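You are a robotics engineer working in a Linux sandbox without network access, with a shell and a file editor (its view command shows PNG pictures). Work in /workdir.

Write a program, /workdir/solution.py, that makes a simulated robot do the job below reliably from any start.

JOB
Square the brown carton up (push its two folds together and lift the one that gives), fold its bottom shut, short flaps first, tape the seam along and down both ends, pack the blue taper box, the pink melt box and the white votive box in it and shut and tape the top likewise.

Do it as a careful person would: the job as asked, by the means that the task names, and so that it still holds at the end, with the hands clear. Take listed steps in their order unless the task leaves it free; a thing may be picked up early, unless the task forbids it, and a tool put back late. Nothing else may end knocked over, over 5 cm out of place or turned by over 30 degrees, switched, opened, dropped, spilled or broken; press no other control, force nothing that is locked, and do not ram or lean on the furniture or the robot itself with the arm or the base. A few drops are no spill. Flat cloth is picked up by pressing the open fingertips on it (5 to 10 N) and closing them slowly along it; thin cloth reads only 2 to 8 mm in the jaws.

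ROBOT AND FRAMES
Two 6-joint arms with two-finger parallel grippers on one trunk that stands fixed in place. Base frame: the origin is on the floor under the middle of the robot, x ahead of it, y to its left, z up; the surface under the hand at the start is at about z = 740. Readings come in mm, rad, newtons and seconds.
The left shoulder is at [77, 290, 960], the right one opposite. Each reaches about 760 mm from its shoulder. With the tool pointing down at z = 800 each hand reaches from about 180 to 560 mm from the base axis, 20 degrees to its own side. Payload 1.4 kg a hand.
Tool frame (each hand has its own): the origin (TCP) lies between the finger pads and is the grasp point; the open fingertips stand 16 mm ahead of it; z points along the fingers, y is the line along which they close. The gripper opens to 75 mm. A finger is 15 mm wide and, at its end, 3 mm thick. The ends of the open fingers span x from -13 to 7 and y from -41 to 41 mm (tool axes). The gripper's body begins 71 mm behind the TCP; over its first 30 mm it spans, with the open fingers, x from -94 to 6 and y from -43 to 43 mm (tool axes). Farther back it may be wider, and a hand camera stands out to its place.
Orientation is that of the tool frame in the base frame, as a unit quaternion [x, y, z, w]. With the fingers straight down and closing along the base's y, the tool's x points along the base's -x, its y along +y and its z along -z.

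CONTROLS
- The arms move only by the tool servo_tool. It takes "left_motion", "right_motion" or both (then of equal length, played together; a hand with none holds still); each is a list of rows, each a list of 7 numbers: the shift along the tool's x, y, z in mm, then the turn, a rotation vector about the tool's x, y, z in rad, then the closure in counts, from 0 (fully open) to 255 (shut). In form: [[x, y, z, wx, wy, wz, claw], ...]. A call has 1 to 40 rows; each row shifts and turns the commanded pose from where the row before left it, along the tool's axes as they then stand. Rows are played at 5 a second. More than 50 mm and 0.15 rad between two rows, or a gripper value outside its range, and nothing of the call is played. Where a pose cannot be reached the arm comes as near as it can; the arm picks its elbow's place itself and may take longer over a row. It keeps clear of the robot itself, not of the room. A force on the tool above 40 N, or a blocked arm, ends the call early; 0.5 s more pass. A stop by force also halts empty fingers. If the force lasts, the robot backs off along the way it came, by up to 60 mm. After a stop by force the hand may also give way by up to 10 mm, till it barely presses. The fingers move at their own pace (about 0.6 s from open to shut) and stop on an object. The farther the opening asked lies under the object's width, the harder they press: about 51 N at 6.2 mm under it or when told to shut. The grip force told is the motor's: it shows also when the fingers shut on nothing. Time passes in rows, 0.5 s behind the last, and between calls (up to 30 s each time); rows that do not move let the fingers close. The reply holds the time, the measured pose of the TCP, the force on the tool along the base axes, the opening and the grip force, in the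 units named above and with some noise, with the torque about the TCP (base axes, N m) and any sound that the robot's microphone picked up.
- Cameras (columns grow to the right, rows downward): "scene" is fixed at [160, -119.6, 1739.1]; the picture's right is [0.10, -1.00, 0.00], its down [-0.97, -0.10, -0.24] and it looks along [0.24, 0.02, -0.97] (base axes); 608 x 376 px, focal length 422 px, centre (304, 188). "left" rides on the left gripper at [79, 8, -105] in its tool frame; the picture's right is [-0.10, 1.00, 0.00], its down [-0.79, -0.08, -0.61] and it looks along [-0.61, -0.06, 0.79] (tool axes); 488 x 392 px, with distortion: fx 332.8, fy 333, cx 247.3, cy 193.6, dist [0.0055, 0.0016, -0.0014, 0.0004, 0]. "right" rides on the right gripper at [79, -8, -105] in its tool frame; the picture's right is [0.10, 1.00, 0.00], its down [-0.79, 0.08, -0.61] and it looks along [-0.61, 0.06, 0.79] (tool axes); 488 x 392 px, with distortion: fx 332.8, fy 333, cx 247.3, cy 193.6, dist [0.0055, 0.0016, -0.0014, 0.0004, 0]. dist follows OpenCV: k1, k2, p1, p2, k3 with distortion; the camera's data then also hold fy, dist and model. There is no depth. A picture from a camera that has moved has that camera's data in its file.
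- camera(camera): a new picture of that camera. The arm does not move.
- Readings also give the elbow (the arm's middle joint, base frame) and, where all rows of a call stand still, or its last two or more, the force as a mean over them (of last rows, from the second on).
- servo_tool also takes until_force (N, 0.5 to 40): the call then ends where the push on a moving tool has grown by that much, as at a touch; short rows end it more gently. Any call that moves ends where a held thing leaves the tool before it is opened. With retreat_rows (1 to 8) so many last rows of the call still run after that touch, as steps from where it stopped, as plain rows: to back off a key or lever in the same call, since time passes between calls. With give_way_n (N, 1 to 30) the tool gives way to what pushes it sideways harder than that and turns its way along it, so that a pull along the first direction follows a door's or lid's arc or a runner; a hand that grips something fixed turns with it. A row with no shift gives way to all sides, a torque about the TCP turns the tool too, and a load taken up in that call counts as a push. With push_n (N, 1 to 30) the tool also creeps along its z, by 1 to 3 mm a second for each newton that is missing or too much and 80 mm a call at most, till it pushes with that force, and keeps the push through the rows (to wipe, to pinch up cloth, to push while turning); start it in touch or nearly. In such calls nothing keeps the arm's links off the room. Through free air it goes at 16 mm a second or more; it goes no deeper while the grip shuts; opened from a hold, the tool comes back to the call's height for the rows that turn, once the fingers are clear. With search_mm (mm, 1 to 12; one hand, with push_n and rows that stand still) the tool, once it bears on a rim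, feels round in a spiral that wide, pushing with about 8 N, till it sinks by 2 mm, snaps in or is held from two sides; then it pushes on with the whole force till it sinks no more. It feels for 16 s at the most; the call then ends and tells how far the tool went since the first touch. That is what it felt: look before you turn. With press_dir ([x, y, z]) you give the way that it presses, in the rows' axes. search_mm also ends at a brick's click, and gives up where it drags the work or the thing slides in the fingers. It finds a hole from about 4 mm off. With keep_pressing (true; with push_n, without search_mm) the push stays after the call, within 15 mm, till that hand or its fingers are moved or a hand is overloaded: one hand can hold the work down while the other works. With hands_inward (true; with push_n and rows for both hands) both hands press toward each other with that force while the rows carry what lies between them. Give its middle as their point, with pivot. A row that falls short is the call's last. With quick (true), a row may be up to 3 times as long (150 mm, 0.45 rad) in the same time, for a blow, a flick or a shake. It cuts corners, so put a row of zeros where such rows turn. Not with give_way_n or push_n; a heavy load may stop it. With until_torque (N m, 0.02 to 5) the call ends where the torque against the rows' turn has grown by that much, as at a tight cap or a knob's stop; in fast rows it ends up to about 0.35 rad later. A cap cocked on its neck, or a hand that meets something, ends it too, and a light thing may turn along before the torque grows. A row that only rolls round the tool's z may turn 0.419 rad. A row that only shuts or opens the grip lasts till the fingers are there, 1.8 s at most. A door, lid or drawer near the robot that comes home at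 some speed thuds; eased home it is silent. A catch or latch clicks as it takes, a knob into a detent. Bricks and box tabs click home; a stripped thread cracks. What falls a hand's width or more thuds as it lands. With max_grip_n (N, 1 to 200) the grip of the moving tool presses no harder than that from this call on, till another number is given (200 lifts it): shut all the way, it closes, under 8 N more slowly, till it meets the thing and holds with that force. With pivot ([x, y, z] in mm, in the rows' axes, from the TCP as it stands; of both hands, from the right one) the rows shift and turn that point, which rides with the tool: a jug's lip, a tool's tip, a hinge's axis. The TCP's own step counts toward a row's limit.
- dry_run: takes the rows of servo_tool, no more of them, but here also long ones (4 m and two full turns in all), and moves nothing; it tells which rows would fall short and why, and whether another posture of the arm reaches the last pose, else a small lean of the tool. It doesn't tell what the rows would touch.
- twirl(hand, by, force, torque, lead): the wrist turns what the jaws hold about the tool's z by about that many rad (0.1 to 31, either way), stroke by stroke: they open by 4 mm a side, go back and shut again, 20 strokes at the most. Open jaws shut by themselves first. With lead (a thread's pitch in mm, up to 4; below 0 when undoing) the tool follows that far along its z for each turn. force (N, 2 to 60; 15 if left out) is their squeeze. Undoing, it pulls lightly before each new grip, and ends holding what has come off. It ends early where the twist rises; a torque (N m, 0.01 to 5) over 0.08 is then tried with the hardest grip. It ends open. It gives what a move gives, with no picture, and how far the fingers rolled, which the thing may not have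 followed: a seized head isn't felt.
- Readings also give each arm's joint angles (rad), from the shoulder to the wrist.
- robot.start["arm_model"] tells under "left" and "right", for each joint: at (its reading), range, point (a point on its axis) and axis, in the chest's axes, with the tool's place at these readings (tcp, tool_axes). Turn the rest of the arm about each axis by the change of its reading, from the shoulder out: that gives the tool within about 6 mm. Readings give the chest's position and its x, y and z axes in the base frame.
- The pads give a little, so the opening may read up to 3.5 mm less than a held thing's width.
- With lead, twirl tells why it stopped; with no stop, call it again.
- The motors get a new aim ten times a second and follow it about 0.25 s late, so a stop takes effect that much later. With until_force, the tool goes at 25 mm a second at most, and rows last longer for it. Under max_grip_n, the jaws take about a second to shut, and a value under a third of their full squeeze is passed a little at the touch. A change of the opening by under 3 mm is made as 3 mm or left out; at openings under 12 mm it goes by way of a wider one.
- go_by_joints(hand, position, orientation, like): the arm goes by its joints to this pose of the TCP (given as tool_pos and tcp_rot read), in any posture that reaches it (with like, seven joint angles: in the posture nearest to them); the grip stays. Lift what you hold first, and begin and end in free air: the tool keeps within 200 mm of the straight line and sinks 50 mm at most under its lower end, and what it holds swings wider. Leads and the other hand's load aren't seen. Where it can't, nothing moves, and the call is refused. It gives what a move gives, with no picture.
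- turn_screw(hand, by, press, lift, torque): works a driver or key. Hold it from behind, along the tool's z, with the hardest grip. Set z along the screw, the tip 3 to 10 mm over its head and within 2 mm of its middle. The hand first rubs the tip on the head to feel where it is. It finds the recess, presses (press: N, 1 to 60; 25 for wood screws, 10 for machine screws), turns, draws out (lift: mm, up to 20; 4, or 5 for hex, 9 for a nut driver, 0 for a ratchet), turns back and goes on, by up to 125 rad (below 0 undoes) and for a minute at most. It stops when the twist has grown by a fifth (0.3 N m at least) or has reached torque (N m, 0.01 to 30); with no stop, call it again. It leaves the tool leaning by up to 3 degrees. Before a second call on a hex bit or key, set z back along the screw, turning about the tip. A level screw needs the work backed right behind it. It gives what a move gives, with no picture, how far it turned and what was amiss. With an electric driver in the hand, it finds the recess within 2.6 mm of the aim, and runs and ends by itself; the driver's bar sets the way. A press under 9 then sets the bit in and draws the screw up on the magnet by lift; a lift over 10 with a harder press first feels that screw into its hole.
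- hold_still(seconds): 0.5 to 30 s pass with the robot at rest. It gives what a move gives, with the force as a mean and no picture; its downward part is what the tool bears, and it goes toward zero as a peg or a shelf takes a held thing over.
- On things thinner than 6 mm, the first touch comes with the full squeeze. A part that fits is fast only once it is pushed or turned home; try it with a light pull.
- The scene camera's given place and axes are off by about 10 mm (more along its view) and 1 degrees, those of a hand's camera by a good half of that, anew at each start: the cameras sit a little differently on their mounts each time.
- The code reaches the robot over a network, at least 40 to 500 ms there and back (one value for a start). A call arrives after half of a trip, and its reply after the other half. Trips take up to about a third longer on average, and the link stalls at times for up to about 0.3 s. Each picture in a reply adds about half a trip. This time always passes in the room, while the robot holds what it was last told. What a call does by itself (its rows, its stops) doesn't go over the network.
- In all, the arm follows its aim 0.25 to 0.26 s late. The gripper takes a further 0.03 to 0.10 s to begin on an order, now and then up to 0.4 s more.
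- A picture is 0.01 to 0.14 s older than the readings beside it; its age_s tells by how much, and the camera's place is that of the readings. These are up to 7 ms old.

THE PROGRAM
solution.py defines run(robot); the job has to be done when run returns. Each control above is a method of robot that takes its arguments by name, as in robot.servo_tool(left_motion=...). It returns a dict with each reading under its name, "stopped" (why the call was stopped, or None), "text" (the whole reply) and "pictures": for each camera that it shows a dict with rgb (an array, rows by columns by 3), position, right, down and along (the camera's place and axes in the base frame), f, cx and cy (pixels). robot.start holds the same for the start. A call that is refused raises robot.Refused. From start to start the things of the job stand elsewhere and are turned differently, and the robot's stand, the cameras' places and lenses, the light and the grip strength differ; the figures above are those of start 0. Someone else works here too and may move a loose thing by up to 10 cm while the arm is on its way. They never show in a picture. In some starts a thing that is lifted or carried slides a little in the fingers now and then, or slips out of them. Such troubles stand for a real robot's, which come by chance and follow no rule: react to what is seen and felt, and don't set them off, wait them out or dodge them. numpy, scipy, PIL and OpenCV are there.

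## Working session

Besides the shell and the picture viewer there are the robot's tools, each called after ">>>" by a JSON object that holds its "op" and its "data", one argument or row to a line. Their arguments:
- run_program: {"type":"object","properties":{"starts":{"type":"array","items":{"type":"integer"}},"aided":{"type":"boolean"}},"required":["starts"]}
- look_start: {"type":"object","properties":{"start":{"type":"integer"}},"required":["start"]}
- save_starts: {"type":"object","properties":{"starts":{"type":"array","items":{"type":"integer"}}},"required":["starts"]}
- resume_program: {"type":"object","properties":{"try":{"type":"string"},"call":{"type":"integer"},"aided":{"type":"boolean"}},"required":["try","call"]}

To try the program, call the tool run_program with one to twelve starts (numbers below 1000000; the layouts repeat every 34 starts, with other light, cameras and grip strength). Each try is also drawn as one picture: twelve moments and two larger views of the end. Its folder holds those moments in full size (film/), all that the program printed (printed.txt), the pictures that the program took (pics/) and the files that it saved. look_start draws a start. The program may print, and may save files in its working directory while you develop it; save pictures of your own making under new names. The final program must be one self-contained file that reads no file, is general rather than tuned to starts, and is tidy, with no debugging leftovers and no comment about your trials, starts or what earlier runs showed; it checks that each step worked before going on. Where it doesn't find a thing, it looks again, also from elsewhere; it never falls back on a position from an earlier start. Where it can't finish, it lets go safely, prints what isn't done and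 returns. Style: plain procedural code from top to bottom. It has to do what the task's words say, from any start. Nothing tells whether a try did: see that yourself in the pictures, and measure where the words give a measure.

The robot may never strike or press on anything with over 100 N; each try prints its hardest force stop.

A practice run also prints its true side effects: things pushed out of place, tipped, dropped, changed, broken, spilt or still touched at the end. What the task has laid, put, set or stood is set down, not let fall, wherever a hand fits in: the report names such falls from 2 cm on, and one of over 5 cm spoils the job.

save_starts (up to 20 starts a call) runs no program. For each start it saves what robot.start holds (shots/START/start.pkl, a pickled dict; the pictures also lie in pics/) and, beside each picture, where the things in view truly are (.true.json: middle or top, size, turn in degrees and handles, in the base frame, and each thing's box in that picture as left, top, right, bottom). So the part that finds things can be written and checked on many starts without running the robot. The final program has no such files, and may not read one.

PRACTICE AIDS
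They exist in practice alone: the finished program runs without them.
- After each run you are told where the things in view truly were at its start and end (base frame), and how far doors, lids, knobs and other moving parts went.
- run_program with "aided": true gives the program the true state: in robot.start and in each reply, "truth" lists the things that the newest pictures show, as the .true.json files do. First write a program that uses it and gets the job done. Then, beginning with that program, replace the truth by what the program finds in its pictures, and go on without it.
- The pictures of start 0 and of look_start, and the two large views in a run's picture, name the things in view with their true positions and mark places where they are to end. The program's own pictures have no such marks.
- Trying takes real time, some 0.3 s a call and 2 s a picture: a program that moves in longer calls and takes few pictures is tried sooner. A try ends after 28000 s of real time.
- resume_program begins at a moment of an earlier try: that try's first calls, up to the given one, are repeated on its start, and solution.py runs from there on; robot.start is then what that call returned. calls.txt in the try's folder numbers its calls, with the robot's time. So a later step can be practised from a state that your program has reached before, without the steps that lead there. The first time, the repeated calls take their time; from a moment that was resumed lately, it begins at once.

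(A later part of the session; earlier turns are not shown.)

```bash
cd /workdir; cat src/c_steps.py
```

```text
# ---------------------------------------------------------------- the flat carton

def drag_flat(flat, middle, yaw):
    """Slides the flat carton with a fingertip of each hand pressing on it."""
    def spot(hand, share):
        turned = flat['yaw'] + wrap(yaw - flat['yaw']) * share
        return flat['middle'] + (middle - flat['middle']) * share + about(Z, turned) @ spots[hand]

    def touch(hand, share, height, force=None, offset=0):
        point = spot(hand, share) + Z * height + offset
        out = heading(bearing(point - shoulder(hand)))
        return way(point, nearest(hand, point, frame(-Z, -out)), force, 0)

    across = about(Z, -(flat['yaw'] + wrap(yaw - flat['yaw']) / 2)) @ Y
    across = across * min(125 / max(abs(across[0]), 1e-3), 100 / max(abs(across[1]), 1e-3))
    spots = dict(left=across, right=-across)
    for hand in HANDS:
        travel(hand, touch(hand, 0, 50))
    move({hand: [touch(hand, 0, 14)] for hand in HANDS})
    play({hand: [touch(hand, 0, 9, -Z * 3), touch(hand, 0, 9, -Z * 8)] for hand in HANDS}, shift=5)
    lag = {hand: level(place(hand)) - level(spot(hand, 0)) for hand in HANDS}
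    for shares in ((0.25, 0.5), (0.75, 1), (1,), (1,)):
        missing = {hand: level(spot(hand, shares[-1]) + lag[hand]) - level(place(hand)) for hand in HANDS}
        if shares == (1,) and max(map(norm, missing.values())) < 8:
            break
        for hand in HANDS:
            adopt(hand, [Z])
        play({hand: [touch(hand, share, 9, unit(missing[hand]) * 2.5 - Z * 8, lag[hand]) for share in shares]
              for hand in HANDS}, shift=12)
    for hand in HANDS:
        adopt(hand, [Z])
    tips = {hand: place(hand) + Z * 45 for hand in HANDS}
    play({hand: [way(tips[hand], nearest(hand, tips[hand], pose(hand)[1]))] for hand in HANDS}, shift=15)


def pin_lower_layer(flat):
    """Stands the left fingertip on the lower flap, where it outreaches the upper one or that has risen from it."""
    right, ahead = heading(flat['yaw']), heading(flat['yaw'] + 90)
    tilt = 38 if flat['open'] > 17 else 30
    pin = frame(right * sin(14) - Z * cos(tilt) + ahead * sin(tilt), ahead * 0.42 - right)
    edge = flat['middle'] - right * 60 - ahead * (DEPTH / 2 + FLAP)
    if flat['open'] > 17:
        seat = edge + ahead * 13 + Z * BOARD
        travel('left', way(edge - ahead * 25 + Z * 50, pin, gap=0))
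        move(dict(left=[way(edge + ahead * 6 + Z * 20, pin)]))
        play(dict(left=[way(seat, pin, -Z * force) for force in (2, 7, 14)]), shift=6)
        return seat, pin

    spot, foot = flat['middle'] - right * 50 + ahead * 45, edge - ahead * 20
    down = nearest('right', spot + Z * 45, frame(-Z - right * 0.45, right))
    travel('right', way(spot + Z * 75, down, gap=0))
    travel('left', way(foot + Z * 50, pin, gap=0))
    move(dict(left=[way(foot + Z * 14, pin)], right=[way(spot + Z * 18, down)]))
    play(dict(left=[way(foot, pin, -Z * force) for force in (0, 4, 10)],
              right=[way(spot + Z * 9, down, -Z * force) for force in (3, 10, 19)]), shift=5)
    edge[2] = place('left')[2]
    move(dict(left=[way(edge - ahead * 18 + Z * 7, pin), way(edge - ahead * 13 + Z * 7, pin)]), shift=6)
    press_on(dict(left=[way(edge - ahead * 7 + Z * 7, pin)]), shift=3)
    play(dict(left=[way(edge + ahead * 11 + Z * 5.5, pin)]), shift=2.5)
    seat = edge + ahead * ((place('left') - edge) @ ahead + 7) + Z * 4
    play(dict(left=[way(seat, pin, ahead * push - Z * force) for push, force in ((2, 3), (3, 7), (2.5, 13))]), shift=3)
    check(1 < place('left')[2] - edge[2] < 6, 'the fingertip missed the lower flap')
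    lift_off('right', 40)
    return seat, pin


def square_up(flat):
    """Holds the lower layer down with a fingertip, pushes the far fold toward the other and lifts it."""
    right, ahead = heading(flat['yaw']), heading(flat['yaw'] + 90)
    crease = flat['middle'] + right * 35

    def fold(angle, force=0.0, out=0, up=0):
        radius = np.interp(angle, [0, 15, 45], [148, 148, 132]) + out
        lean = np.interp(angle, [0, 15, 60], [25, 25, 50])
        point = crease + right * radius * cos(angle) + Z * (radius * sin(angle) + up)
        R = frame(-right * sin(lean) - Z * cos(lean), -ahead) @ about(Z, np.interp(angle, [75, 120], [0, -35]))
        return way(point - ahead * np.interp(angle, [15, 90], [55, 62]), R, -right * force, 0)

    def hold(angle):
        return way(seat, pin, ahead * 1.5 + right * min(angle / 15, 3) - Z * min(14 + angle / 6, 19))

    seat, pin = pin_lower_layer(flat)
    foot, reached = place('left'), flat['open'] - 4 if flat['open'] > 17 else 0
    travel('right', fold(reached, out=22, up=45))
    move(dict(right=[fold(reached, out=22, up=0 if reached else 12)]))
    if not reached:
        play(dict(right=[fold(0, out=20, up=-2)]), shift=8)
        play(dict(right=[fold(0, 2, out=-4), fold(0, 4, out=-4)]), shift=6)
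        crease = crease + right * ((place('right') - crease) @ right - 148)
        adopt('right', [right, Z])
        play(dict(right=[fold(*step) for step in ((0, 4.5), (4, 4.5), (8, 4.5), (16, 4))]), shift=6)
    for stage in ((25, 35), (45, 55), (65, 75), (85, 95), (105, 115, 125), (135, 143, 150)):
        angles = [angle for angle in stage if angle > reached]
        if angles and place('left')[2] > foot[2] - 3.5 and norm(place('left') - foot) < 25:
            play(dict(right=[fold(angle, np.interp(angle, [25, 45], [3, 1.5])) for angle in angles],
                      left=[hold(angle) for angle in angles]), shift=7, rest=0)
            reached = angles[-1]
    play(dict(right=[fold(angle) for angle in np.arange(reached, reached / 3 - 1, -10)]), shift=15)
    p, R = pose('right')
    move(dict(right=[(p + right * out + Z * up, R) for out, up in ((20, 10), (40, 30), (60, 60))]), rest=0)
    p, R = pose('left')
    move(dict(left=[(p + Z * 12, R), (p + Z * 28 - ahead * 22, R), (p + Z * 90 - ahead * 28 - right * 60, R)]), rest=0)


def stand_up(flat, middle, yaw):
    """Takes the squared carton by the edge of its upper flap and stands it with that flap on top."""
    def hold(crease, azimuth, pitch, back=0, gap=None):
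        down, side = heading(azimuth) * cos(pitch) - Z * sin(pitch), heading(azimuth - 90)
        fingers = down * cos(30) - side * sin(30)
        return way(crease - down * 42 + side * 15 - fingers * back, frame(fingers, side), gap=gap, on=TCP)

    first, last, tall = flat['yaw'] + 90, yaw + 90, DEPTH + FLAP
    start = (flat['middle'] + heading(flat['yaw']) * WIDTH * (cos(flat['open']) - 0.5) - heading(first) * DEPTH / 2
             + Z * (5 + WIDTH * sin(flat['open'])))
    end = middle + Z * tall + heading(last) * (WIDTH / 2 + 2)
    travel('right', hold(start + Z * 10, first, 26, 105, 75))
    move(dict(right=[hold(start - Z * 20, first, 26, 70)]))
    move(dict(right=[hold(start - Z * 16, first, 26, 40), hold(start - Z * 8, first, 26)]))
    play(dict(right=[hold(start - Z * 4, first, 26, gap=37), hold(start, first, 26, gap=0)]), rest=4, max_grip_n=200)
    if opening('right') < 1:
        move(dict(right=[hold(start, first, 26, 105, 50)]))
        raise Trouble('the flap was missed')
    stations = (0.05, 40, 225), (0.2, 60, 248), (0.4, 85, tall + 49), (0.6, 96, tall + 24), (1, 96, tall + 14)
    play(dict(right=[hold(level(start + (end - start) * share) + Z * height, first + wrap(last - first) * share, pitch)
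                     for share, pitch, height in stations]), shift=20)
    play(dict(right=[hold(end, last, 92)]), shift=8)
    grip('right', 45)
    lift_off('right', 75)


# ---------------------------------------------------------------- the standing carton

RAMP = vec(-25, 0, -3)   # on the sloping back of the shut fingers


def sides(carton):
    """Directions toward the standing carton's near end and toward its near side."""
    return heading(carton['yaw']), heading(carton['yaw'] + 90)


def top_of(carton):
    return vec(*carton['middle'][:2], carton['rim'])


def hinge(carton, name):
    """Middle of an upper flap's crease and the way in which the flap folds."""
    along, across = sides(carton)
    sign = 1 if name.startswith('near') else -1
    if name.endswith('end'):
        return top_of(carton) + along * sign * LENGTH / 2 - Z * BOARD, -sign * heading(carton['yaw'] + carton['shear'])
    return top_of(carton) + heading(carton['yaw'] + 90 + carton['shear']) * sign * WIDTH / 2, -sign * across


def carry(carton, middle, yaw):
    """Slides the open carton to another place, holding it by its near long flap."""
    def hold(share, up=0, gap=None):
        turned = carton['yaw'] + wrap(yaw - carton['yaw']) * share
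        point = top_of(carton) + (middle - carton['middle']) * share + heading(turned + 90) * (WIDTH / 2 + 2) + Z * (48 + up)
        return way(point, nearest('right', point, frame(-Z, camera * heading(turned)), TCP), gap=gap, on=TCP)

    camera = np.sign(heading(carton['yaw'] + wrap(yaw - carton['yaw']) / 2) @ (shoulder('right') - middle))
    travel('right', hold(0, 65, 56))
    move(dict(right=[hold(0)]))
    check(grip('right', 0) > 1, 'the flap was missed')
    move(dict(right=[hold(share, 2) for share in (0.25, 0.5, 0.75, 1)]), shift=15)
    press_on(dict(right=[hold(1, 2)]))
    grip('right', 40)
    lift_off('right', 75)


def nip(point, yaw, tilt, roll, gap, out=0, force=0, lift=0):
    """Waypoints for both hands with their fingertips on the carton's long walls, on either side of a point."""
    along, ways = heading(yaw), {}
    for hand, outward in (('left', np.cross(along, Z)), ('right', np.cross(Z, along))):
        tip = point + outward * (WIDTH / 2 + BOARD + 3 + out)
        R = frame(-outward * cos(tilt) - Z * sin(tilt), Z * sin(roll) + along * cos(roll))
        ways[hand] = [way(tip, nearest(hand, tip, R, margin=5 + tilt / 6), Z * lift - outward * force, gap)]
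    return ways


def align(carton, middle, yaw):
    """Slides and turns the closed carton between the open fingers of both hands."""
    start, end = carton['middle'] + Z * 115, middle + Z * 115
    for hand in HANDS:
        travel(hand, nip(start + Z * 25, carton['yaw'], 30, 90, 60, 40)[hand][0])
    move(nip(start, carton['yaw'], 30, 90, 60, 12))
    for turned, shifted in ((0, 0), (0.33, 0), (0.67, 0), (1, 0.2), (1, 1)):
        play(nip(start + (end - start) * shifted, carton['yaw'] + (yaw - carton['yaw']) * turned, 30, 90, 60, 0, 5), shift=10, rest=0)
    play(nip(end, yaw, 30, 90, 60), shift=5)
    move(nip(end + Z * 10, yaw, 30, 90, 60, 40))


def turn_over(carton):
    """Nips the carton under its middle of mass, lifts it, lets it swing over and sets it down."""
    yaw = carton['yaw']
    point = carton['middle'] + heading(yaw) * 2
    move(nip(point + Z * 125, yaw, 14, 0, 0, 35))
    move(nip(point + Z * 80, yaw, 9, 0, 0, 10))
    for force in (2, 11):
        play(nip(point + Z * 80, yaw, 9, 0, 0, 0, force), shift=5)
    for up, tilt, roll in ((130, 9, 0), (175, 9, 0), (175, 9, 45), (175, 9, 90), (140, 9, 95), (112, 11, 95), (98, 15, 95), (80, 17, 95)):
        play(nip(point + Z * up, yaw, tilt, roll, 0, 0, 11, 0.7 * (up > 120)), shift=8, turn=0.08)
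    play(nip(point + Z * 95, yaw, 17, 95, 0), shift=5)
    move(nip(point + Z * 125, yaw, 25, 90, 0, 45), shift=15)


def fold_flap(hand, carton, name):
    """Presses a standing flap over by its edge with the sloping back of the fingers, then flat with their tips."""
    crease, inward = hinge(carton, name)
    short = name.endswith('end')
    if not short:
        crease = crease + sides(carton)[0] * 25

    def at(point, tilt, force=None, on=RAMP):
        return way(point, nearest(hand, point, frame(-Z * cos(tilt) - inward * sin(tilt), -inward), on), force, 0, on)

    def edge(angle):
        return crease + inward * (76 * sin(angle) - 2 * cos(angle)) + Z * (76 * cos(angle) + 2 * sin(angle))

    tilt = 37 if short else 33
    travel(hand, at(edge(0) - inward * 8 + Z * 34, tilt))
    move({hand: [at(edge(0) - inward * 8 + Z * 10, tilt)]})
    for angle, push, press in ((0, 1, 4), (14, 2, 8), (28, 2, 8), (42, 2, 8), (56, 1, 8), (70, 0, 9)):
        press_on({hand: [at(edge(angle), tilt, inward * push - Z * press)]}, shift=8)
    tip = vec(*place(hand)[:2], crease[2])
    for up, lean, press in ((8, 5, 10), (0, 11, 11), (-10, 17, 10), (-16, 22, 8))[:4 if short else 2]:
        adopt(hand, [Z])
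        play({hand: [at(tip + Z * up, tilt - lean, -Z * press, TIP)]}, shift=8)
    reached = place(hand)[2] - tip[2]
    move({hand: [at(tip + Z * 15 - inward * 5, 20, -Z * 2, TIP), at(tip + Z * 45 - inward * 12, 20, None, TIP),
                 at(tip + Z * 105 - inward * 15, 15, None, TIP)]}, shift=10, rest=0)
    check(reached < 22, 'the flap at the %s did not give' % name)


def crease_flap(carton, name):
    """Squeezes a half-folded short flap toward the inside of its wall, so that it stays down."""
    crease, inward = hinge(carton, name)
    across = unit(np.cross(Z, inward))
    across = across * np.sign(across @ sides(carton)[1])

    def at(outer, gap, up, press=0):
        point = crease + inward * (gap / 2 - outer) + across * 42 + Z * up
        return way(point, nearest('right', point, frame(across * 0.08 - Z, across)), -Z * press, gap)

    travel('right', at(15, 58, 95))
    move(dict(right=[at(15, 58, 50)]))
    for outer, gap, up, press in ((15, 58, 28, 2), (15, 58, 8, 6), (14, 57, -12, 7), (9, 50, -30, 6), (6, 44, -44, 4)):
        adopt('right', [Z])
        play(dict(right=[at(outer, gap, up, press)]), shift=8)
        check(place('right')[2] < crease[2] + up + 22, 'the fingers did not get astride the wall')
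    for gap in (34, 24):
        adopt('right', [Z])
        play(dict(right=[at(5, gap, -46, 3)]), rest=3, max_grip_n=25)
    squeezed = opening('right')
    move(dict(right=[at(6, 36, -44, 2), at(8, 44, -30, 1), at(10, 50, -10), at(12, 52, 30), at(12, 52, 100)]), shift=10, rest=0)
    check(squeezed < 32, 'the flap at the %s did not give' % name)


def shove_contents(carton):
    """Spreads the fingers between the far end and the upper boxes, which moves these under the near flap."""
    crease, inward = hinge(carton, 'far end')
    across = sides(carton)[1]

    def at(inside, height, lean, gap=0, push=0):
        point = level(crease + inward * inside + across * 34) + Z * height
        R = frame(across * 0.08 - Z * cos(lean) - inward * sin(lean), across)
        return way(point, nearest('right', point, R), inward * push, gap)

    travel('right', at(45, 200, 15))
    move(dict(right=[at(30, 140, 25), at(12, 95, 28)]))
    move(dict(right=[at(7, 70, 28), at(7, 52, 28)]))
    check(place('right')[2] < TABLE + 63, 'the fingers did not get behind the boxes')
    for step in ((16, 54, 24, 20, 1), (26, 58, 22, 45, 1), (40, 62, 20, 75, 1)):
        press_on(dict(right=[at(*step)]), shift=6, rest=2)
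    move(dict(right=[at(50, 75, 10, 20), at(55, 130, 5, 0), at(55, 200, 5)]), shift=15)


def hold_shut(carton):
    """Presses both long flaps flat with the left fingers astride the seam, and keeps them so."""
    along = sides(carton)[0]
    point = top_of(carton) + along * 55
    R = frame(-along * sin(35) - Z * cos(35), along)
    travel('left', way(point + Z * 100, R, gap=75))
    move(dict(left=[way(point + Z * 60, R)]))
    for height, gap, force in ((42, 70, 4), (30, 58, 10), (18, 46, 12), (8, 40, 13), (4, 40, 15)):
        press_on(dict(left=[way(point + Z * height, R, -Z * force, gap)]), shift=8, rest=2)
    check(abs(place('left')[2] - point[2] - 4) < 14, 'the long flaps did not close')


# ---------------------------------------------------------------- the boxes

WEIGHTS = dict(blue=1.5, pink=1.2, white=1.5)


def on_box(box, grasp, up=0.0, gap=None):
    """The left fingers astride a box; the grasp gives their place along it, their height and their tilt."""
    ahead, height, pitch = grasp
    along = heading(box['yaw'])
    point = box['middle'] + along * ahead + Z * (height + up)
    R = frame(along * sin(pitch) - Z * cos(pitch), along)
    return way(point, nearest('left', point, R, weights=(3, 1, 3), margin=5), gap=gap)


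def within_reach(box):
    return on_box(box, (0, 10, 0), 30)[1][2, 2] < -cos(7)


def hook_box(box):
    """Draws a box nearer with the fingertips behind its far side."""
    length, width, height = SIZES[box['name']]
    base = level(shoulder('left'))
    out = unit(box['middle'] - base)
    along, across = (v * np.sign(v @ out) for v in (heading(box['yaw']), heading(box['yaw'] + 90)))
    home = unit(vec(ROOM['front'] + 100, ROOM['left'] - 170, TABLE) - box['middle'])
    if along @ home < -cos(25) and norm(box['middle'] + along * length / 2 - base) < 665:
        spot, pull = box['middle'] + along * (length / 2 + 20), -along
    else:
        spots = [box['middle'] - along * back + across * (width / 2 + 20) for back in np.linspace(0, length / 2 - 16, 5)]
        spot = min(spots, key=lambda spot: max(norm(spot - base), 705))
        pull = unit(home - across)

    def at(pulled, up):
        point = spot + pull * pulled + Z * up
        return way(point, nearest('left', point, frame(-Z, np.cross(out, Z)), weights=(0.25, 0.25, 0.5), margin=14), gap=0)

    far = np.clip(norm(box['middle'] - base) - 465, 80, 130)
    travel('left', at(10, height + 45))
    move(dict(left=[at(0, height + 12), at(0, height - 14), at(far / 2, height - 15), at(far, height - 16),
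                    at(far - 8, height + 10), at(far - 5, height + 60)]), shift=12)


def take_box(name, ahead=0, pitch=0, depth=20):
    """Picks a box up from the table and gives the grasp; it looks again and draws the box nearer as it has to."""
    length, width, height = SIZES[name]
    grasp = ahead, max(height - depth, 9), pitch
    for _ in range(12):
        box, seen = ROOM[name], None
        if within_reach(box):
            travel('left', on_box(box, (60, height + 80, 0), gap=75))
            seen = find_box(shoot('left'), name, box['middle'], 110)
        else:
            hook_box(box)
        ROOM[name] = seen or seek_box(name)
        if not seen or norm(seen['middle'] - box['middle']) > 25:
            continue
        travel('left', on_box(seen, grasp, 45, min(75, width + 22)))
        move(dict(left=[on_box(seen, grasp)]), shift=15)
        if abs(grip('left', 0, 25) - width) < 6:
            (p, R), along = pose('left'), heading(seen['yaw'])
            inside = [(*(R.T @ (seen['middle'] + along * share * (length / 2 - 22) + Z * height / 2 - p)), 32) for share in (-1, 0, 1)]
            tip = place('left') - seen['middle']
            taken = tip @ along, tip[2], math.degrees(math.asin(R[:, 2] @ along))
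            HAND['left'].update(load=(Z * WEIGHTS[name], np.array(inside[1][:3])), held=inside, taken=(seen, taken))
            move(dict(left=[on_box(seen, taken, 70)]), shift=15)
            return taken
        let_go('left', 75)
        lift_off('left', 70)
    raise Trouble('the %s box could not be picked up' % name)


def release(box):
    check(opening('left') > SIZES[box['name']][1] - 8, 'the %s box slipped out of the fingers' % box['name'])
    let_go('left', SIZES[box['name']][1] + 12)


def lay_box(box, grasp):
    travel('left', on_box(box, grasp, 60))
    move(dict(left=[on_box(box, grasp, 12), on_box(box, grasp, -1)]), shift=12)
    release(box)
    ROOM[box['name']] = box
    move(dict(left=[on_box(box, grasp, 65)]))


def lower_box(box, grasp, rim, slide):
    """Lowers the held box into the carton and slides it from there to its place."""
    start = dict(box, middle=box['middle'] - slide)
    clear = rim + FLAP + 20 - box['middle'][2]
    travel('left', on_box(start, grasp, clear))
    for up in np.linspace(clear, 6, 4)[1:]:
        move(dict(left=[on_box(start, grasp, up)]), shift=12)
        check((place('left') - start['middle'])[2] < grasp[1] + up + 15, 'the %s box caught on something' % box['name'])
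    move(dict(left=[on_box(box, grasp, 5), on_box(box, grasp, -1)]), shift=8)
    release(box)
    move(dict(left=[on_box(box, grasp, up) for up in np.linspace(0, clear, 5)[1:]]), shift=15, rest=0)


# ---------------------------------------------------------------- the tape gun
# Its frame: origin in the roller, x along the handle toward the roller, y toward the roll of tape.

HUB = vec(-109, 62, -29)                                                      # on the table under the roll's middle
GUN = ((-280, 35, 22), (-109, 62, 60), (-50, 20, 32), (0, 0, 28))             # balls that fill it
TO_SHIFT = vec(-205, 35, 0), frame(-Z, -X)                                    # grasps: the tool's place and axes
TO_TAPE = vec(-210, 35, 6), frame(X * sin(20) - Z * cos(20), X)


def on_gun(gun, grasp, back=0, up=0, gap=None):
    axes = about(Z, gun['yaw'])
    R = axes @ grasp[1]
    return way(gun['middle'] + axes @ (grasp[0] - HUB) - R[:, 2] * back + Z * up, R, gap=gap, on=TCP)


def take_gun(gun, grasp, rise):
    travel('right', on_gun(gun, grasp, 85, gap=60))
    move(dict(right=[on_gun(gun, grasp)]))
    check(abs(grip('right', 0) - 21.5) < 5, "the tape gun's handle was missed")
    inside = [(*(grasp[1].T @ (vec(x, y, 0) - grasp[0])), r) for x, y, r in GUN]
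    HAND['right'].update(load=(Z * 4, np.array(inside[1][:3])), held=inside, taken=(gun, grasp))
    play(dict(right=[on_gun(gun, grasp, up=rise)]))


def lay_gun(gun, grasp):
    move(dict(right=[on_gun(gun, grasp, up=15)]))
    HAND['right'].update(load=None, held=[])
    play(dict(right=[on_gun(gun, grasp)]), shift=6)
    let_go('right', 60)
    ROOM['gun'] = gun
    move(dict(right=[on_gun(gun, grasp, 90)]))


def steady(carton):
    """Moves the left hand from the seam onto the far long flap, where it holds the carton down."""
    along, across = sides(carton)
    point, R = place('left'), pose('left')[1]
    move(dict(left=[way(point, R), way(point + Z * 25 + along * 10, R, gap=0)]), shift=10)
    point = top_of(carton) + Z * BOARD / 2 + along * 45 - across * 58
    R = nearest('left', point, frame(-0.45 * along + 0.5 * across - 0.7 * Z, along))
    move(dict(left=[way(point + Z * 25, R), way(point + Z * 6, R)]))
    play(dict(left=[way(point, R, -Z * 4)]))
    adopt('left', [Z])
    play(dict(left=[way(point, R, -Z * force) for force in (9, 14, 18)]))


def tape_seam(carton):
    """Rolls tape up the far end, along the seam and down the near end, and cuts it. True if it ran in one piece."""
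    along = sides(carton)[0]
    top = top_of(carton) + Z * BOARD / 2
    roller, deck = TO_TAPE[1].T @ -TO_TAPE[0], 12.5
    wall = LENGTH / 2 + BOARD + deck

    def at(ahead, up, slope, push=0.0, press=0.0):
        nose = -(along * cos(slope) + Z * sin(slope))
        R = frame(np.cross(nose, Z * cos(slope) - along * sin(slope)), nose) @ TO_TAPE[1]
        return way(top + along * ahead + Z * up, R, along * push - Z * press, on=roller)

    def roll(*stations):
        LINK['heard'] = ''
        for station in stations:
            adopt('right', [along, Z], roller)
            play(dict(right=[at(*station)]), shift=6, turn=0.05)
        return LINK['heard']

    def fly(*stations):
        move(dict(right=[at(*station) for station in stations]), shift=8)

    def reached(direction):
        return (place('right', roller) - top) @ direction

    travel('right', at(-wall - 20, 45, 84))
    fly((-wall - 30, 10, 86), (-wall - 30, -55, 86))
    roll((-wall, -55, 86, 1), (-wall, -55, 86, 3.5))
    shift = along * (reached(along) + wall - 2)
    top = top + shift
    roll((-wall, -55, 86, 4.5), (-wall, -35, 86, 4.5, -1))
    legs = [roll((-wall, -18, 84, 4.5, -1))]
    for up in range(-8, 35, 7):
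        if reached(along) < -wall + 10:
            legs[0] += roll((-wall, up, 80, 4, -1))
    landing = max(reached(along), -92)
    fly((reached(along), reached(Z) + 6, 78), (landing, deck + 8, 77))
    legs.append(roll((landing, deck, 76, 0, 2), (landing, deck, 76, 0, 4)))
    top = top + Z * (reached(Z) - deck)
    legs[1] += roll((landing, deck, 76, 0, 5), (-62, deck, 78, 1, 5), (-40, deck, 78, 1, 5))
    steady(carton)
    for ahead, slope in ((-15, 75), (15, 68), (45, 55), (65, 45), (78, 38)):
        legs[1] += roll((ahead, deck, slope, 0, 5))
        top = top + Z * (reached(Z) - deck + 2) * 0.7
    top = top - shift * 0.35
    for ahead in (86, 93, 99, 105):
        if reached(along) < 93:
            legs[1] += roll((ahead, deck, 36, 0, 5))
    roll((96, deck + 3, 36))
    fly((96, deck + 6, 36), (wall + 12, deck + 4, 34), (wall + 12, -13, 34))
    legs.append(roll((wall, -13, 34, -1.5), (wall, -13, 34, -3.5)))
    top = top + along * (reached(along) - wall + 2)
    legs[2] += roll((wall, -13, 34, -4.5), (wall, -32, 34, -4.5, 1))
    roll((wall, -54, 34, -4.5, 1), (wall, -54, 48, -3), (wall + 20, -54, 50))
    fly((wall + 20, 50, 50))
    move(dict(right=[at(wall + 45, 50, 50), at(wall + 45, 150, 50)]), shift=15)
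    lift_off('left', 60)
    return all('rip' in heard and 'snap' not in heard for heard in legs)
```

```bash
cd /workdir; cat src/d_job.py; cat src/dev.py src/dev2.py; cat mock.py mocklib.py pr.sh
```

```text
# ---------------------------------------------------------------- looking

FLAPS = 'near end', 'far end', 'near side', 'far side'


def seek_flat():
    return seek('carton', find_flat, 'right', ((420, -150), (500, -300), (500, 0)))


def seek_lying():
    flat = ROOM['flat']
    ROOM['flat'] = flat = seek('carton', partial(find_lying, flat=flat), 'right', [flat['middle']])
    ROOM['blocks'] = [(flat['middle'] + Y * 75, Y, (140, 130), TABLE + 160)] if flat['open'] > 50 else []
    return flat


def expect(**changes):
    """Notes how the standing carton ought to be by now, and keeps the arms' ways clear of it."""
    ROOM['carton'] = carton = dict(ROOM.get('carton', {}), **changes)
    ROOM['blocks'] = [(carton['middle'], heading(carton['yaw']), (118, 88), carton['rim'] + 5 + FLAP * cos(min(carton['bends'])))]
    return carton


def expect_bent(name, angle):
    expect(bends=[angle if flap == name else bend for flap, bend in zip(FLAPS, ROOM['carton']['bends'])])


def seek_standing():
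    carton = ROOM['carton']
    return expect(**seek('carton', partial(find_standing, carton=carton), 'right', [carton['middle']]))


def seek_box(name):
    spots = (ROOM.get(name, dict(middle=(400, 150)))['middle'], (380, 380), (600, 100), (400, -100))
    return seek(name + ' box', partial(find_box, name=name), 'left', spots)


def seek_gun():
    spots = (ROOM.get('gun', dict(middle=(450, -450)))['middle'], (450, -200), (400, -650))
    ROOM['gun'] = seek('tape gun', find_gun, 'right', spots)
    return ROOM['gun']


def station(x, y):
    """A place for the standing carton, far enough from the table's edge."""
    return vec(max(x, ROOM['front'] + 112), y, TABLE)


def bring(middle, yaw, near=45, aligned=12):
    """Looks at the open carton, and moves it if it does not stand about as wanted."""
    for _ in range(4):
        carton = seek_standing()
        if norm(carton['middle'] - middle) < near and abs(wrap(carton['yaw'] - yaw)) < aligned:
            return carton
        carry(carton, middle, yaw)
        expect(middle=middle, yaw=yaw)
    raise Trouble('the carton could not be moved')


# ---------------------------------------------------------------- the steps of the job

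def get_bearings():
    flat = seek_flat()
    park()
    cameras = [shoot('scene')]
    for hand in HANDS:
        for q in viewpoints(hand, flat['middle'], 6):
            travel(hand, (*forward(hand, q)[:2], claw(0)))
            cameras.append(shoot(hand))
        park(hand)
    check(norm(seek_flat()['middle'] - flat['middle']) < 5, 'the carton was moved meanwhile')
    calibrate(cameras, (*flat['middle'][:2], flat['yaw'], flat['open']))


def survey():
    ROOM['flat'] = flat = seek_flat()
    solids = lying_shape(*flat['middle'][:2], flat['yaw'], flat['open'])
    for name in SIZES:
        ROOM[name] = seek_box(name)
        solids += box_shape(name, *ROOM[name]['middle'][:2], ROOM[name]['yaw'])
    right = seek_gun()['middle'][1] + 55
    park()
    ROOM['front'], ROOM['left'] = measure_table(shoot('scene'), solids)
    ROOM['spot'] = vec(max(460, ROOM['front'] + 170), max(-135, right + 290), TABLE)
    end, ROOM['row'] = ROOM['spot'][1] + 285 + sum(size[0] + 25 for size in SIZES.values()), []
    for name in sorted(SIZES, key=lambda name: norm(ROOM[name]['middle'] - shoulder('left'))):
        middle = vec(ROOM['front'] + 66, end - SIZES[name][0] / 2, TABLE)
        end -= SIZES[name][0] + 25
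        ROOM['row'].append(dict(name=name, middle=middle, yaw=90 if middle[1] < shoulder('left')[1] else 270))


def put_aside(number):
    """Lays a box in the row along the table's front edge, out of the carton's way."""
    box = ROOM['row'][number]
    lay_box(box, take_box(box['name']))


def open_carton():
    flat = seek_lying()
    if flat['open'] < 17 and (norm(flat['middle'] - ROOM['spot']) > 25 or abs(flat['yaw'] + 93) > 7):
        drag_flat(flat, ROOM['spot'], -93)
        ROOM['flat'] = dict(flat, middle=ROOM['spot'], yaw=-93)
        flat = seek_lying()
        check(norm(flat['middle'] - ROOM['spot']) < 35 and abs(flat['yaw'] + 93) < 10, 'the carton did not follow the fingers')
    if flat['open'] < 72:
        square_up(flat)
        check(seek_lying()['open'] > 72, 'the carton did not stay open')


def stand_carton():
    stand_up(seek_lying(), station(420, -85), 125)
    expect(middle=station(420, -85), yaw=125, shear=0, give=10, rim=TABLE + DEPTH + FLAP, bends=[0, 0, 0, 0])
    seek_standing()


def fold_short(name):
    fold_flap('right', bring(station(420, -85), 125), name)
    expect_bent(name, 60)


def crease_short(name):
    crease_flap(bring(station(420, -85), 125, 60, 16), name)
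    expect_bent(name, 85)
    expect(give=3)


def fold_long(name):
    standing = ROOM['carton']['bends'][2:] == [0, 0]
    fold_flap('left', bring(station(435, -100), 143, 22, 6) if standing else seek_standing(), name)
    expect_bent(name, 40)


def shift_gun(goal):
    gun = seek_gun()
    if norm(gun['middle'] - goal['middle']) > 20 or abs(wrap(gun['yaw'] - goal['yaw'])) > 10:
        travel('right', on_gun(gun, TO_SHIFT, 150, gap=60))
        gun = find_gun(shoot('right'), gun['middle'], 110) or gun
        take_gun(gun, TO_SHIFT, 22)
        ROOM.setdefault('gun home', gun)
        play(dict(right=[on_gun(goal, TO_SHIFT, up=22)]))
        lay_gun(goal, TO_SHIFT)
        gun = seek_gun()
        check(norm(gun['middle'] - goal['middle']) < 25 and abs(wrap(gun['yaw'] - goal['yaw'])) < 12, 'the tape gun is not in its place')


def ready_gun():
    """Turns the tape gun so that the right hand can take it the way it needs it."""
    shift_gun(dict(middle=vec(max(425, ROOM['front'] + 90), -415, TABLE), yaw=68))


def return_gun():
    shift_gun(ROOM['gun home'])


def put_gun_down():
    travel('right', on_gun(*HAND['right']['taken'], up=70))
    lay_gun(*HAND['right']['taken'])


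def tape():
    ready_gun()
    carton = seek_standing()
    take_gun(ROOM['gun'], TO_TAPE, 90)
    hold_shut(carton)
    expect(bends=[90] * 4, give=1)
    whole = tape_seam(carton)
    park('left')
    put_gun_down()
    check(whole, 'the tape did not run in one piece')


def turn_upright():
    carton = seek_standing()
    align(carton, station(425, -50), 180)
    expect(middle=station(425, -50), yaw=180)
    carton = seek_standing()
    check(abs(carton['yaw'] - 180) < 9 and abs(carton['middle'][1] + 50) < 35, 'the carton could not be turned')
    for hand in HANDS:
        travel(hand, nip(carton['middle'] + Z * 135, carton['yaw'], 25, 0, 0, 45)[hand][0])
    turn_over(carton)
    expect(rim=TABLE + DEPTH + 2, bends=[0, 0, 0, 0])
    seek_standing()


def pack(name):
    """The blue box lies lengthwise on the bottom, the others across it and away from the near end."""
    carton = bring(station(415, -25), 230, 25, 8)
    along = -sides(carton)[0]
    yaw, floor = bearing(along), carton['middle'] + Z * 2 * BOARD
    if name == 'blue':
        lower_box(dict(name=name, middle=floor + Z * 10, yaw=yaw), take_box(name, 15, 15, 11), carton['rim'], 0 * along)
    else:
        ahead, slide = dict(pink=(-40, 0), white=(2, -23))[name]
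        box = dict(name=name, middle=floor + along * ahead + Z * SIZES['blue'][2], yaw=yaw + 90)
        lower_box(box, take_box(name, 30, 4), carton['rim'], along * slide)


def turn_to_close():
    if ROOM['carton']['yaw'] > 180:
        expect(yaw=ROOM['carton']['yaw'] - 180)
    bring(station(420, -85), 125)


def make_room():
    shove_contents(bring(station(420, -85), 125, 60, 16))


def back_off():
    """Gets both hands clear after something went wrong, and lays down what they carry."""
    for hand in reversed(HANDS):
        if HAND[hand]['load'] is None or opening(hand) < 15:
            let_go(hand, min(opening(hand) + 18 * (opening(hand) > 1), 75))
        if place(hand)[2] < TABLE + 260:
            with suppress(Trouble):
                lift_off(hand, 110)
    if HAND['left']['load'] is not None:
        lay_box(*HAND['left']['taken'])
    if HAND['right']['load'] is not None:
        park('left')
        put_gun_down()
    park()


def job():
    """The steps of the job, each with its name and with how often it may be tried."""
    def closing(part, between):
        return [('fold the near short %s flap' % part, 3, partial(fold_short, 'near end')),
                ('crease that flap', 3, partial(crease_short, 'near end')),
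                *between,
                ('fold the far short %s flap' % part, 3, partial(fold_short, 'far end')),
                ('crease that flap', 3, partial(crease_short, 'far end')),
                ('fold the far long %s flap' % part, 3, partial(fold_long, 'far side')),
                ('fold the near long %s flap' % part, 3, partial(fold_long, 'near side')),
                ('tape the %s' % part, 4, tape)]

    return [('calibrate the arms and cameras', 3, get_bearings),
            ('find the things', 2, survey),
            *[('put a box aside', 3, partial(put_aside, number)) for number in range(len(SIZES))],
            ('square the carton up', 10, open_carton),
            ('stand the carton up', 3, stand_carton),
            *closing('bottom', []),
            ('turn the carton over', 4, turn_upright),
            *[('pack the %s box' % name, 4, partial(pack, name)) for name in SIZES],
            ('turn the carton round', 3, turn_to_close),
            *closing('top', [('make room for the far flap', 3, make_room)]),
            ('put the tape gun back', 3, return_gun),
            ('get the hands clear', 2, park)]


def attempt(step, tries):
    """Does a step, backing off and beginning anew when it goes wrong. Gives the last trouble, if it never worked."""
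    for _ in range(tries):
        try:
            step()
            return None
        except (Trouble, LINK['robot'].Refused) as trouble:
            last = trouble
        for _ in range(2):
            with suppress(Trouble, LINK['robot'].Refused):
                back_off()
                break
    return last


def run(robot):
    LINK.update(robot=robot, now=robot.start, heard='')
    load_arms(robot.start)
    to_do = job()
    for index, (name, tries, step) in enumerate(to_do):
        trouble = attempt(step, tries)
        if trouble:
            if 'gun home' in ROOM:
                attempt(return_gun, 2)
            print('Could not %s: %s.' % (name, trouble))
            print('Not done: %s.' % '; '.join(name for name, _, _ in to_do[index:]))
            return
    print('The carton is packed and taped shut.')


# ======== dev harness
import pickle, glob, os, json, time, sys
np.set_printoptions(precision=1, suppress=True, linewidth=170)
DEV = dict(n=0, states={}, truth={}, seen={}, loud=0)
def ints(v): return '(' + ','.join('%d' % round(a) for a in v) + ')'
def notes(r):
    return ' | '.join(l for l in r['text'].split('\n') if l and not l.startswith(('stops so far', 'left_', 'right_', 'time_s', 'chest', 'left joints', 'right joints', 'truth')))
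def _truth(r):
    if isinstance(r.get('truth'), list):
        DEV['seen'] = {t['name']: t for t in r['truth']}; DEV['truth'].update(DEV['seen'])
def keep():
    DEV['states'][DEV['n']] = pickle.dumps((HAND, ROOM, {k: v for k, v in LINK['now'].items() if k not in ('pictures', 'arm_model')}, DEV['truth']))
def dump():
    keep(); pickle.dump(dict(states=DEV['states'], arm=ARM, log=DEV.get('log')), open('states.pkl', 'wb')); pickle.dump(DEV.get('shots', []), open('shots.pkl', 'wb')); json.dump(DEV.get('marks', []), open('marks.json', 'w'))
_call = call
def call(control, **kw):
    if 'before' in DEV and DEV['before'] != DEV['n']: pass
    r = _call(control, **kw); DEV['n'] += 1; _truth(r)
    if control != 'camera' and notes(r): say('   #%d' % DEV['n'], notes(r)[:200])
    return r
_play = play
def play(ways, *a, **kw):
    if not DEV.get('inmove'): keep()
    ok = _play(ways, *a, **kw); keep()
    if kw.get('free') and ok: DEV.setdefault('log', []).append((DEV['n'], [f.name for f in __import__('traceback').extract_stack() if f.name not in ('play', 'move', 'press_on', 'travel')][-1], {h: (place(h) - ways[h][-1][0] - ways[h][-1][1] @ TIP, HAND[h]['load'] is None) for h in ways}))
    if DEV['loud']:
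        out = '#%d' % DEV['n']
        for h in ways:
            q, Q = pose(h); p, R = ways[h][-1][:2]
            out += ' %s %s e%s r%s F%s w%.0f' % (h[0].upper(), ints(p + R @ TIP), ints(q + Q @ TIP - p - R @ TIP), ints(np.degrees(rotvec(Q @ R.T))), ints(LINK['now'][h + '_ft_force']), opening(h))
        print(out, end=''); state()
    return ok
def state(tag=''):
    out = ' ' + (tag and '#%d %ds %s' % (DEV['n'], LINK['now']['time_s'], tag))
    for k, t in sorted(DEV['seen'].items()):
        if k == 'brown carton': out += ' root%s y%d t%d' % (ints(t['centre']), t['yaw'], t['tilt'])
        elif k.startswith('brown carton') and 'now' in t and abs(t['now']) > 2.5 and 'back wall' not in k: out += ' %s=%d' % (''.join(w[0] for w in k.split()[2:]), t['now'])
        elif 'gun' in k and DEV.get('gun') or ' box' in k and DEV.get('boxes'): out += ' %s%s y%d t%d' % (k[0].upper(), ints(t['centre']), t['yaw'], t['tilt'])
    say(out); keep()
def sig(r): return [round(r['time_s'], 1)] + [round(v) for v in [*r['left_tool_pos'], *r['right_tool_pos']]]
def mark(name):
    call('hold_still', seconds=0.5); DEV.setdefault('marks', []).append((name, DEV['n'], sig(LINK['now']))); state('== ' + name)
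def stages(robot, *steps, first=None, last=None):
    at = None
    if robot.start.get('time_s', 0) > 0:
        me = np.array(sig(robot.start)); best = None
        for f in sorted(glob.glob('/workdir/runs/*/marks.json'))[-150:]:
            for name, n, s in json.load(open(f)):
                d = np.abs(me - s) @ ([5] + [1] * 6)
                if best is None or d < best[0]: best = d, f.split('/')[-2], name, n
        print('resumed', best); begin(robot, best[1], best[3]); at = best[2]
    else: begin(robot)
    at = first or at
    for step in steps:
        if at and step.__name__ != at: continue
        if not at: mark(step.__name__)
        at = None; step(); dump()
        if step.__name__ == last: break
    mark(steps[steps.index(step) + 1].__name__ if step is not steps[-1] else 'end')
def begin(robot, run=None, n=0):
    LINK.update(robot=robot, now=robot.start); DEV['n'] = n
    if run:
        old = pickle.load(open(glob.glob('/workdir/runs/%s*' % run)[0] + '/states.pkl', 'rb'))
        ARM.update(old['arm']); DEV['states'] = {k: v for k, v in old['states'].items() if k <= n}
        if n not in DEV['states']: print('WARNING: state of call', max(DEV['states']))
        hand, room, now, DEV['truth'] = pickle.loads(DEV['states'][max(DEV['states'])]); HAND.update(hand); ROOM.update(room)
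        if 'left_tool_pos' not in robot.start: LINK['now'] = now
    else: load_arms(robot.start)
    _truth(robot.start)
def run(robot):
    import traceback
    try: body(robot)
    except Exception: print(" <- ".join("%s:%d" % (f.name, f.lineno) for f in traceback.extract_tb(sys.exc_info()[2])[::-1]), repr(sys.exc_info()[1]))
    dump()
def snap(*names):
    for n in names: call('camera', camera=n)
    keep()
def ang(n): return DEV['truth'].get('brown carton ' + n, {}).get('now')
def true_shear(): return ang('left wall') if 'brown carton left wall' in DEV['seen'] else ang('right wall') if 'brown carton right wall' in DEV['seen'] else 180 - (ang('back wall') or 178)
def true_carton():
    t = DEV['truth']['brown carton']; e = heading(t['yaw']); phi = true_shear(); r = vec(*t['centre'])
    up = r[2] < 830
    d = about(Z, -phi if up else phi) @ e; k = np.cross(Z, e) * (-1 if up else 1)
    c = r + d * 75 + k * 1.75
    yaw = 135 + wrap(t['yaw'] - 135, 180)
    return dict(middle=level(c), yaw=yaw, shear=wrap(bearing(d) - yaw - 90, 180), rim=r[2] + 50.5)
def true_gun():
    t = DEV['truth']['green tape gun']
    return vec(*t['centre']) + about(Z, t['yaw']) @ vec(141, -52, 0), about(Z, t['yaw'])
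def true_flat():
    t = DEV['truth']['brown carton']
    return dict(middle=level(vec(*t['centre']) + heading(t['yaw']) * 75), yaw=t['yaw'], open=true_shear())
def true_lying():
    t = DEV['truth']['brown carton']; e = heading(t['yaw']); a = np.cross(Z, e); phi = true_shear()
    return vec(*t['centre']) + Z * (3.5 + 150 * sin(phi)) + e * 150 * cos(phi) - a * 125.5, a
def standing():
    c = true_carton(); ROOM['blocks'] = [(c['middle'], heading(c['yaw']), (118, 88), c['rim'] + 77)]; return c
if os.environ.get('MOCK'):
    def true_lying(): return vec(315, -45, 893), X
    def true_carton(): return dict(middle=vec(*DEV.get('mc', (450, -120)), 740), yaw=DEV.get('me', 145), shear=0, rim=916 if not ROOM.get('upright') else 843)
def whole(h,q,gap=None):
    P,r=balls(h,q,gap); pts=forward(h,q)[2]
    return np.vstack([P,[pts[1]+(pts[2]-pts[1])*t for t in (0,0.33,0.66,1)]]),np.r_[r,[50]*4]
def apart(A,B): return (np.linalg.norm(A[0][:,None]-B[0][None],axis=2)-A[1][:,None]-B[1][None]).min()
def margin(h,q):
    rng=ARM[h]['range']; return np.degrees(np.minimum(q-rng[:,0]-[0,0,0.35,0,0,0],rng[:,1]-q)).min()
def shelf(h,q):
    P,r=balls(h,q); out=np.column_stack([P[:,0]-160,P[:,2]-870])
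    return (np.linalg.norm(np.maximum(out,0),axis=1)+np.minimum(out.max(axis=1),0)-r).min()
if os.environ.get('MOCK'):
    _plan=plan
    def plan(ways,*a):
        st=_plan(ways,*a); n=len(next(iter(st.values()))); worst=[1e3,1e3,1e3]
        for i in range(1,n):
            q={h:(st[h][i]['q'] if h in st else HAND[h]['q']) for h in HANDS}
            worst=np.minimum(worst,[apart(whole('left',q['left']),whole('right',q['right'])),min(shelf(h,q[h]) for h in st),min(margin(h,q[h]) for h in st)])
        if worst[0]<25 or worst[1]<10 or worst[2]<3:
            import traceback
            print('CHECK #%d'%DEV['n'],'apart %d shelf %d margin %d'%tuple(worst),[('%s:%d'%(f.name,f.lineno)) for f in traceback.extract_stack() if f.name not in('play','move','press_on','plan','travel')][-1])
        return st
def peek(hand, target, frm, dist=260):
    """camera of hand looks at target from direction frm"""
    cam = vec(79, 8 if hand == 'left' else -8, -105); look = unit(vec(-0.61, 0, 0.79)); best = None
    for roll in range(0, 360, 30):
        z = -unit(frm); C = frame(z, np.cross(z, Z) + 1e-3 * X) @ about(Z, roll); R = C @ frame(look, X).T
        p = target + unit(frm) * dist - R @ cam; q = posture(hand, p, R)
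        if q is not None and clearance(hand, q) > 15 and (best is None or margin(hand, q) > best[0]): best = margin(hand, q), p, R
    if best is None: return print('no peek')
    travel(hand, best[1:]); snap(hand)
def true_box(name):
    t = [v for k, v in DEV['truth'].items() if k.startswith(name) and k.endswith('box')][0]
    c = level(t['centre']); az = bearing(c - shoulder('left'))
    return dict(name=name, middle=c, yaw=az + 180 + wrap(t['yaw'] - az, 180))
def contents():
    c = true_carton(); a, b = sides(c)
    print('    contents', [(k[0], ints(((vec(*t['centre']) - c['middle']) @ a, (vec(*t['centre']) - c['middle']) @ b, t['foot_top_z'][0], t['foot_top_z'][1], wrap(t['yaw'] - c['yaw'], 180), t['tilt']))) for k, t in DEV['seen'].items() if k.endswith(' box')], ints(c['middle'][:2]), '%d' % c['yaw'])
if os.environ.get('MOCK'):
    def leads(hand, q, push): return np.zeros(6), np.full(6, 1e-4)

_shoot = shoot
def shoot(name):
    c = _shoot(name); keep()
    DEV.setdefault('shots', []).append(dict({k: v for k, v in c.items() if k not in ('image', 'tint', 'shown')}, n=DEV['n'], png=cv2.imencode('.png', np.dstack([np.uint8(c['image']), c['shown']]))[1], truth=dict(DEV['truth']), seen=list(DEV['seen']), room=pickle.dumps(ROOM), by=[f.name for f in __import__('traceback').extract_stack()][-4:-1]))
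    return c
def say(*a, **k): print(*a, **k, file=DEV.setdefault('file', None) or DEV.update(file=open('diag.txt', 'w', 1)) or DEV['file'])
def diag(f):
    def g(*a):
        try: say('#%d' % DEV['n'], f(*a))
        except Exception as e: say('#%d' % DEV['n'], f.__name__, repr(e))
    return g
@diag
def diag_box(n, tag):
    b, t = ROOM[n], true_box(n); return '%s %s %s err%s fit%s' % (n, tag, ints([*t['middle'][:2], t['yaw']]), ints([*(b['middle'] - t['middle'])[:2], wrap(b['yaw'] - t['yaw'], 180)]), ints(100 * vec(*DEV['fit'])))
@diag
def diag_flat():
    b, t = ROOM['flat'], true_flat(); return 'flat %s err%s fit%s' % (ints([*t['middle'][:2], t['yaw'], t['open']]), ints([*(b['middle'] - t['middle'])[:2], b['yaw'] - t['yaw'], b['open'] - t['open']]), ints(100 * vec(*DEV['fit'])))
@diag
def diag_carton():
    b, t = ROOM['carton'], true_carton(); up = b['rim'] < 900
    return 'carton %s err%s fit%s bends%s true%s' % (ints([*t['middle'][:2], t['yaw'], t['shear'], t['rim']]), ints([*(b['middle'] - t['middle'])[:2], wrap(b['yaw'] - t['yaw'], 180), b['shear'] - t['shear']]), ints(100 * vec(*DEV['fit'])), ints(DEV['at'][4:]), [ang('%s %s flap' % (k, 'top' if up else 'bottom')) for k in ('left', 'right', 'front', 'back')])
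"""mock.py START | RUN CALL : runs solution.py on a kinematic stand-in (no physics)."""
import sys,glob,pickle,os,runpy,numpy as np,kin,lay,traceback
from scipy.spatial.transform import Rotation as Rot
class Mock:
    class Refused(Exception): pass
    def __init__(s,start,run=None,n=0):
        s.M,s.start=kin.load(start); s.q={h:s.M[h]['at'].copy() for h in s.M}; s.truth=list(lay.things(start).values()); s.t=0; s.claw={h:0 for h in s.M}
        s.pics=s.start['pictures']
        if run:
            st=pickle.load(open(run+'/states.pkl','rb'))['states']; H,room,now,truth=pickle.loads(st[max(k for k in st if k<=n)])
            s.q={h:H[h]['q'] for h in H}; s.cmd={h:H[h]['aim'] for h in H}; s.claw={h:H[h]['claw'] for h in H}
            s.truth=[dict(v,name=k) for k,v in truth.items()]
            s.t=now['time_s']; s.start=s.reply(); s.start.update({k:now[k] for k in ('left_tool_pos','right_tool_pos')})
        else:
            s.cmd={h:kin.fk(s.M[h],s.q[h])[:2] for h in s.M}; s.start=dict(s.start,truth=s.truth)
    def reply(s):
        r=dict(time_s=s.t,stopped=None,text='',pictures={},truth=s.truth)
        for h in s.M:
            p,R=kin.fk(s.M[h],s.q[h])[:2]
            r.update({h+'_tool_pos':p.tolist(),h+'_tcp_rot':Rot.from_matrix(R).as_quat().tolist(),h+'_ft_force':[0,0,0],h+'_moment':[0,0,0],h+'_gripper_width':75-s.claw[h]/255*75,h+'_finger_force':0,h+'_joint angles':np.insert(s.q[h],2,0).tolist()})
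        return r
    def servo_tool(s,**kw):
        LAG=0
        for h in s.M:
            rows=kw.get(h+'_motion') or []
            assert len(rows)<=40
            for r in rows:
                assert np.linalg.norm(r[:3])<=50 and np.linalg.norm(r[3:6])<=0.15 and 0<=r[6]<=255,r
                p,R=s.cmd[h]; s.cmd[h]=(p+R@r[:3],R@Rot.from_rotvec(r[3:6]).as_matrix()); s.claw[h]=r[6]
                q,e=kin.ik(s.M[h],*s.cmd[h],s.q[h])
                if e>3: print('MOCK: out of reach',h,s.cmd[h][0],e)
                s.q[h]=np.clip(s.q[h],q-LAG,q+LAG)
        s.t+=0.8+0.2*max(len(kw.get(h+'_motion') or []) for h in s.M)
        return s.reply()
    def go_by_joints(s,hand,position,orientation,like): s.cmd[hand]=np.array(position),Rot.from_quat(orientation).as_matrix(); return s.reply()
    def hold_still(s,seconds): s.t+=seconds; return s.reply()
    def camera(s,camera): return dict(pictures={camera:s.pics[camera]},text='',truth=s.truth)
if len(sys.argv)>2:
    run=glob.glob('/workdir/runs/%s*'%sys.argv[1])[0]; r=Mock(int(run.split('start')[1])%34,run,int(sys.argv[2]))
else: r=Mock(int(sys.argv[1]))
os.makedirs('/tmp/mock',exist_ok=True); os.chdir('/tmp/mock'); os.environ['MOCK']='1'
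runpy.run_path('/workdir/solution.py')['run'](r); print('MOCK END, time %.0f'%r.t)
"""mock.py START | RUN CALL : runs solution.py on a kinematic stand-in (no physics)."""
import sys,glob,pickle,os,runpy,numpy as np,kin,lay,traceback
from scipy.spatial.transform import Rotation as Rot
class Mock:
    class Refused(Exception): pass
    def __init__(s,start,run=None,n=0):
        s.M,s.start=kin.load(start); s.q={h:s.M[h]['at'].copy() for h in s.M}; s.truth=list(lay.things(start).values()); s.t=0; s.claw={h:0 for h in s.M}
        s.pics=s.start['pictures']
        if run:
            st=pickle.load(open(run+'/states.pkl','rb'))['states']; H,room,now,truth=pickle.loads(st[max(k for k in st if k<=n)])
            s.q={h:H[h]['q'] for h in H}; s.cmd={h:H[h]['aim'] for h in H}; s.claw={h:H[h]['claw'] for h in H}
            s.truth=[dict(v,name=k) for k,v in truth.items()]
            s.t=now['time_s']; s.start=s.reply(); s.start.update({k:now[k] for k in ('left_tool_pos','right_tool_pos')})
        else:
            s.cmd={h:kin.fk(s.M[h],s.q[h])[:2] for h in s.M}; s.start=dict(s.start,truth=s.truth)
    def reply(s):
        r=dict(time_s=s.t,stopped=None,text='',pictures={},truth=s.truth)
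        for h in s.M:
            p,R=kin.fk(s.M[h],s.q[h])[:2]
            r.update({h+'_tool_pos':p.tolist(),h+'_tcp_rot':Rot.from_matrix(R).as_quat().tolist(),h+'_ft_force':[0,0,0],h+'_moment':[0,0,0],h+'_gripper_width':75-s.claw[h]/255*75,h+'_finger_force':0,h+'_joint angles':np.insert(s.q[h],2,0).tolist()})
        return r
    def servo_tool(s,**kw):
        LAG=0
        for h in s.M:
            rows=kw.get(h+'_motion') or []
            assert len(rows)<=40
            for r in rows:
                assert np.linalg.norm(r[:3])<=50 and np.linalg.norm(r[3:6])<=0.15 and 0<=r[6]<=255,r
                p,R=s.cmd[h]; s.cmd[h]=(p+R@r[:3],R@Rot.from_rotvec(r[3:6]).as_matrix()); s.claw[h]=r[6]
                q,e=kin.ik(s.M[h],*s.cmd[h],s.q[h])
                if e>3: print('MOCK: out of reach',h,s.cmd[h][0],e)
                s.q[h]=np.clip(s.q[h],q-LAG,q+LAG)
        s.t+=0.8+0.2*max(len(kw.get(h+'_motion') or []) for h in s.M)
        return s.reply()
    def go_by_joints(s,hand,position,orientation,like): s.cmd[hand]=np.array(position),Rot.from_quat(orientation).as_matrix(); return s.reply()
    def hold_still(s,seconds): s.t+=seconds; return s.reply()
    def camera(s,camera): return dict(pictures={camera:s.pics[camera]},text='',truth=s.truth)
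for d in runs/$1*; do echo "--- $d"; cat $d/diag.txt $d/printed.txt | sed -E 's/ [bflr]bf=(89|90)//g; s/ [lr]w=(89|90)//g; s/ t90//g; s/ t0//g; s/ \(the readings are from after the stop\)//; s/; the commanded pose is now the measured one//' | grep -E "${G:-.}" | grep -vE "${V:-^$}" | cut -c1-${W:-170}; done
```

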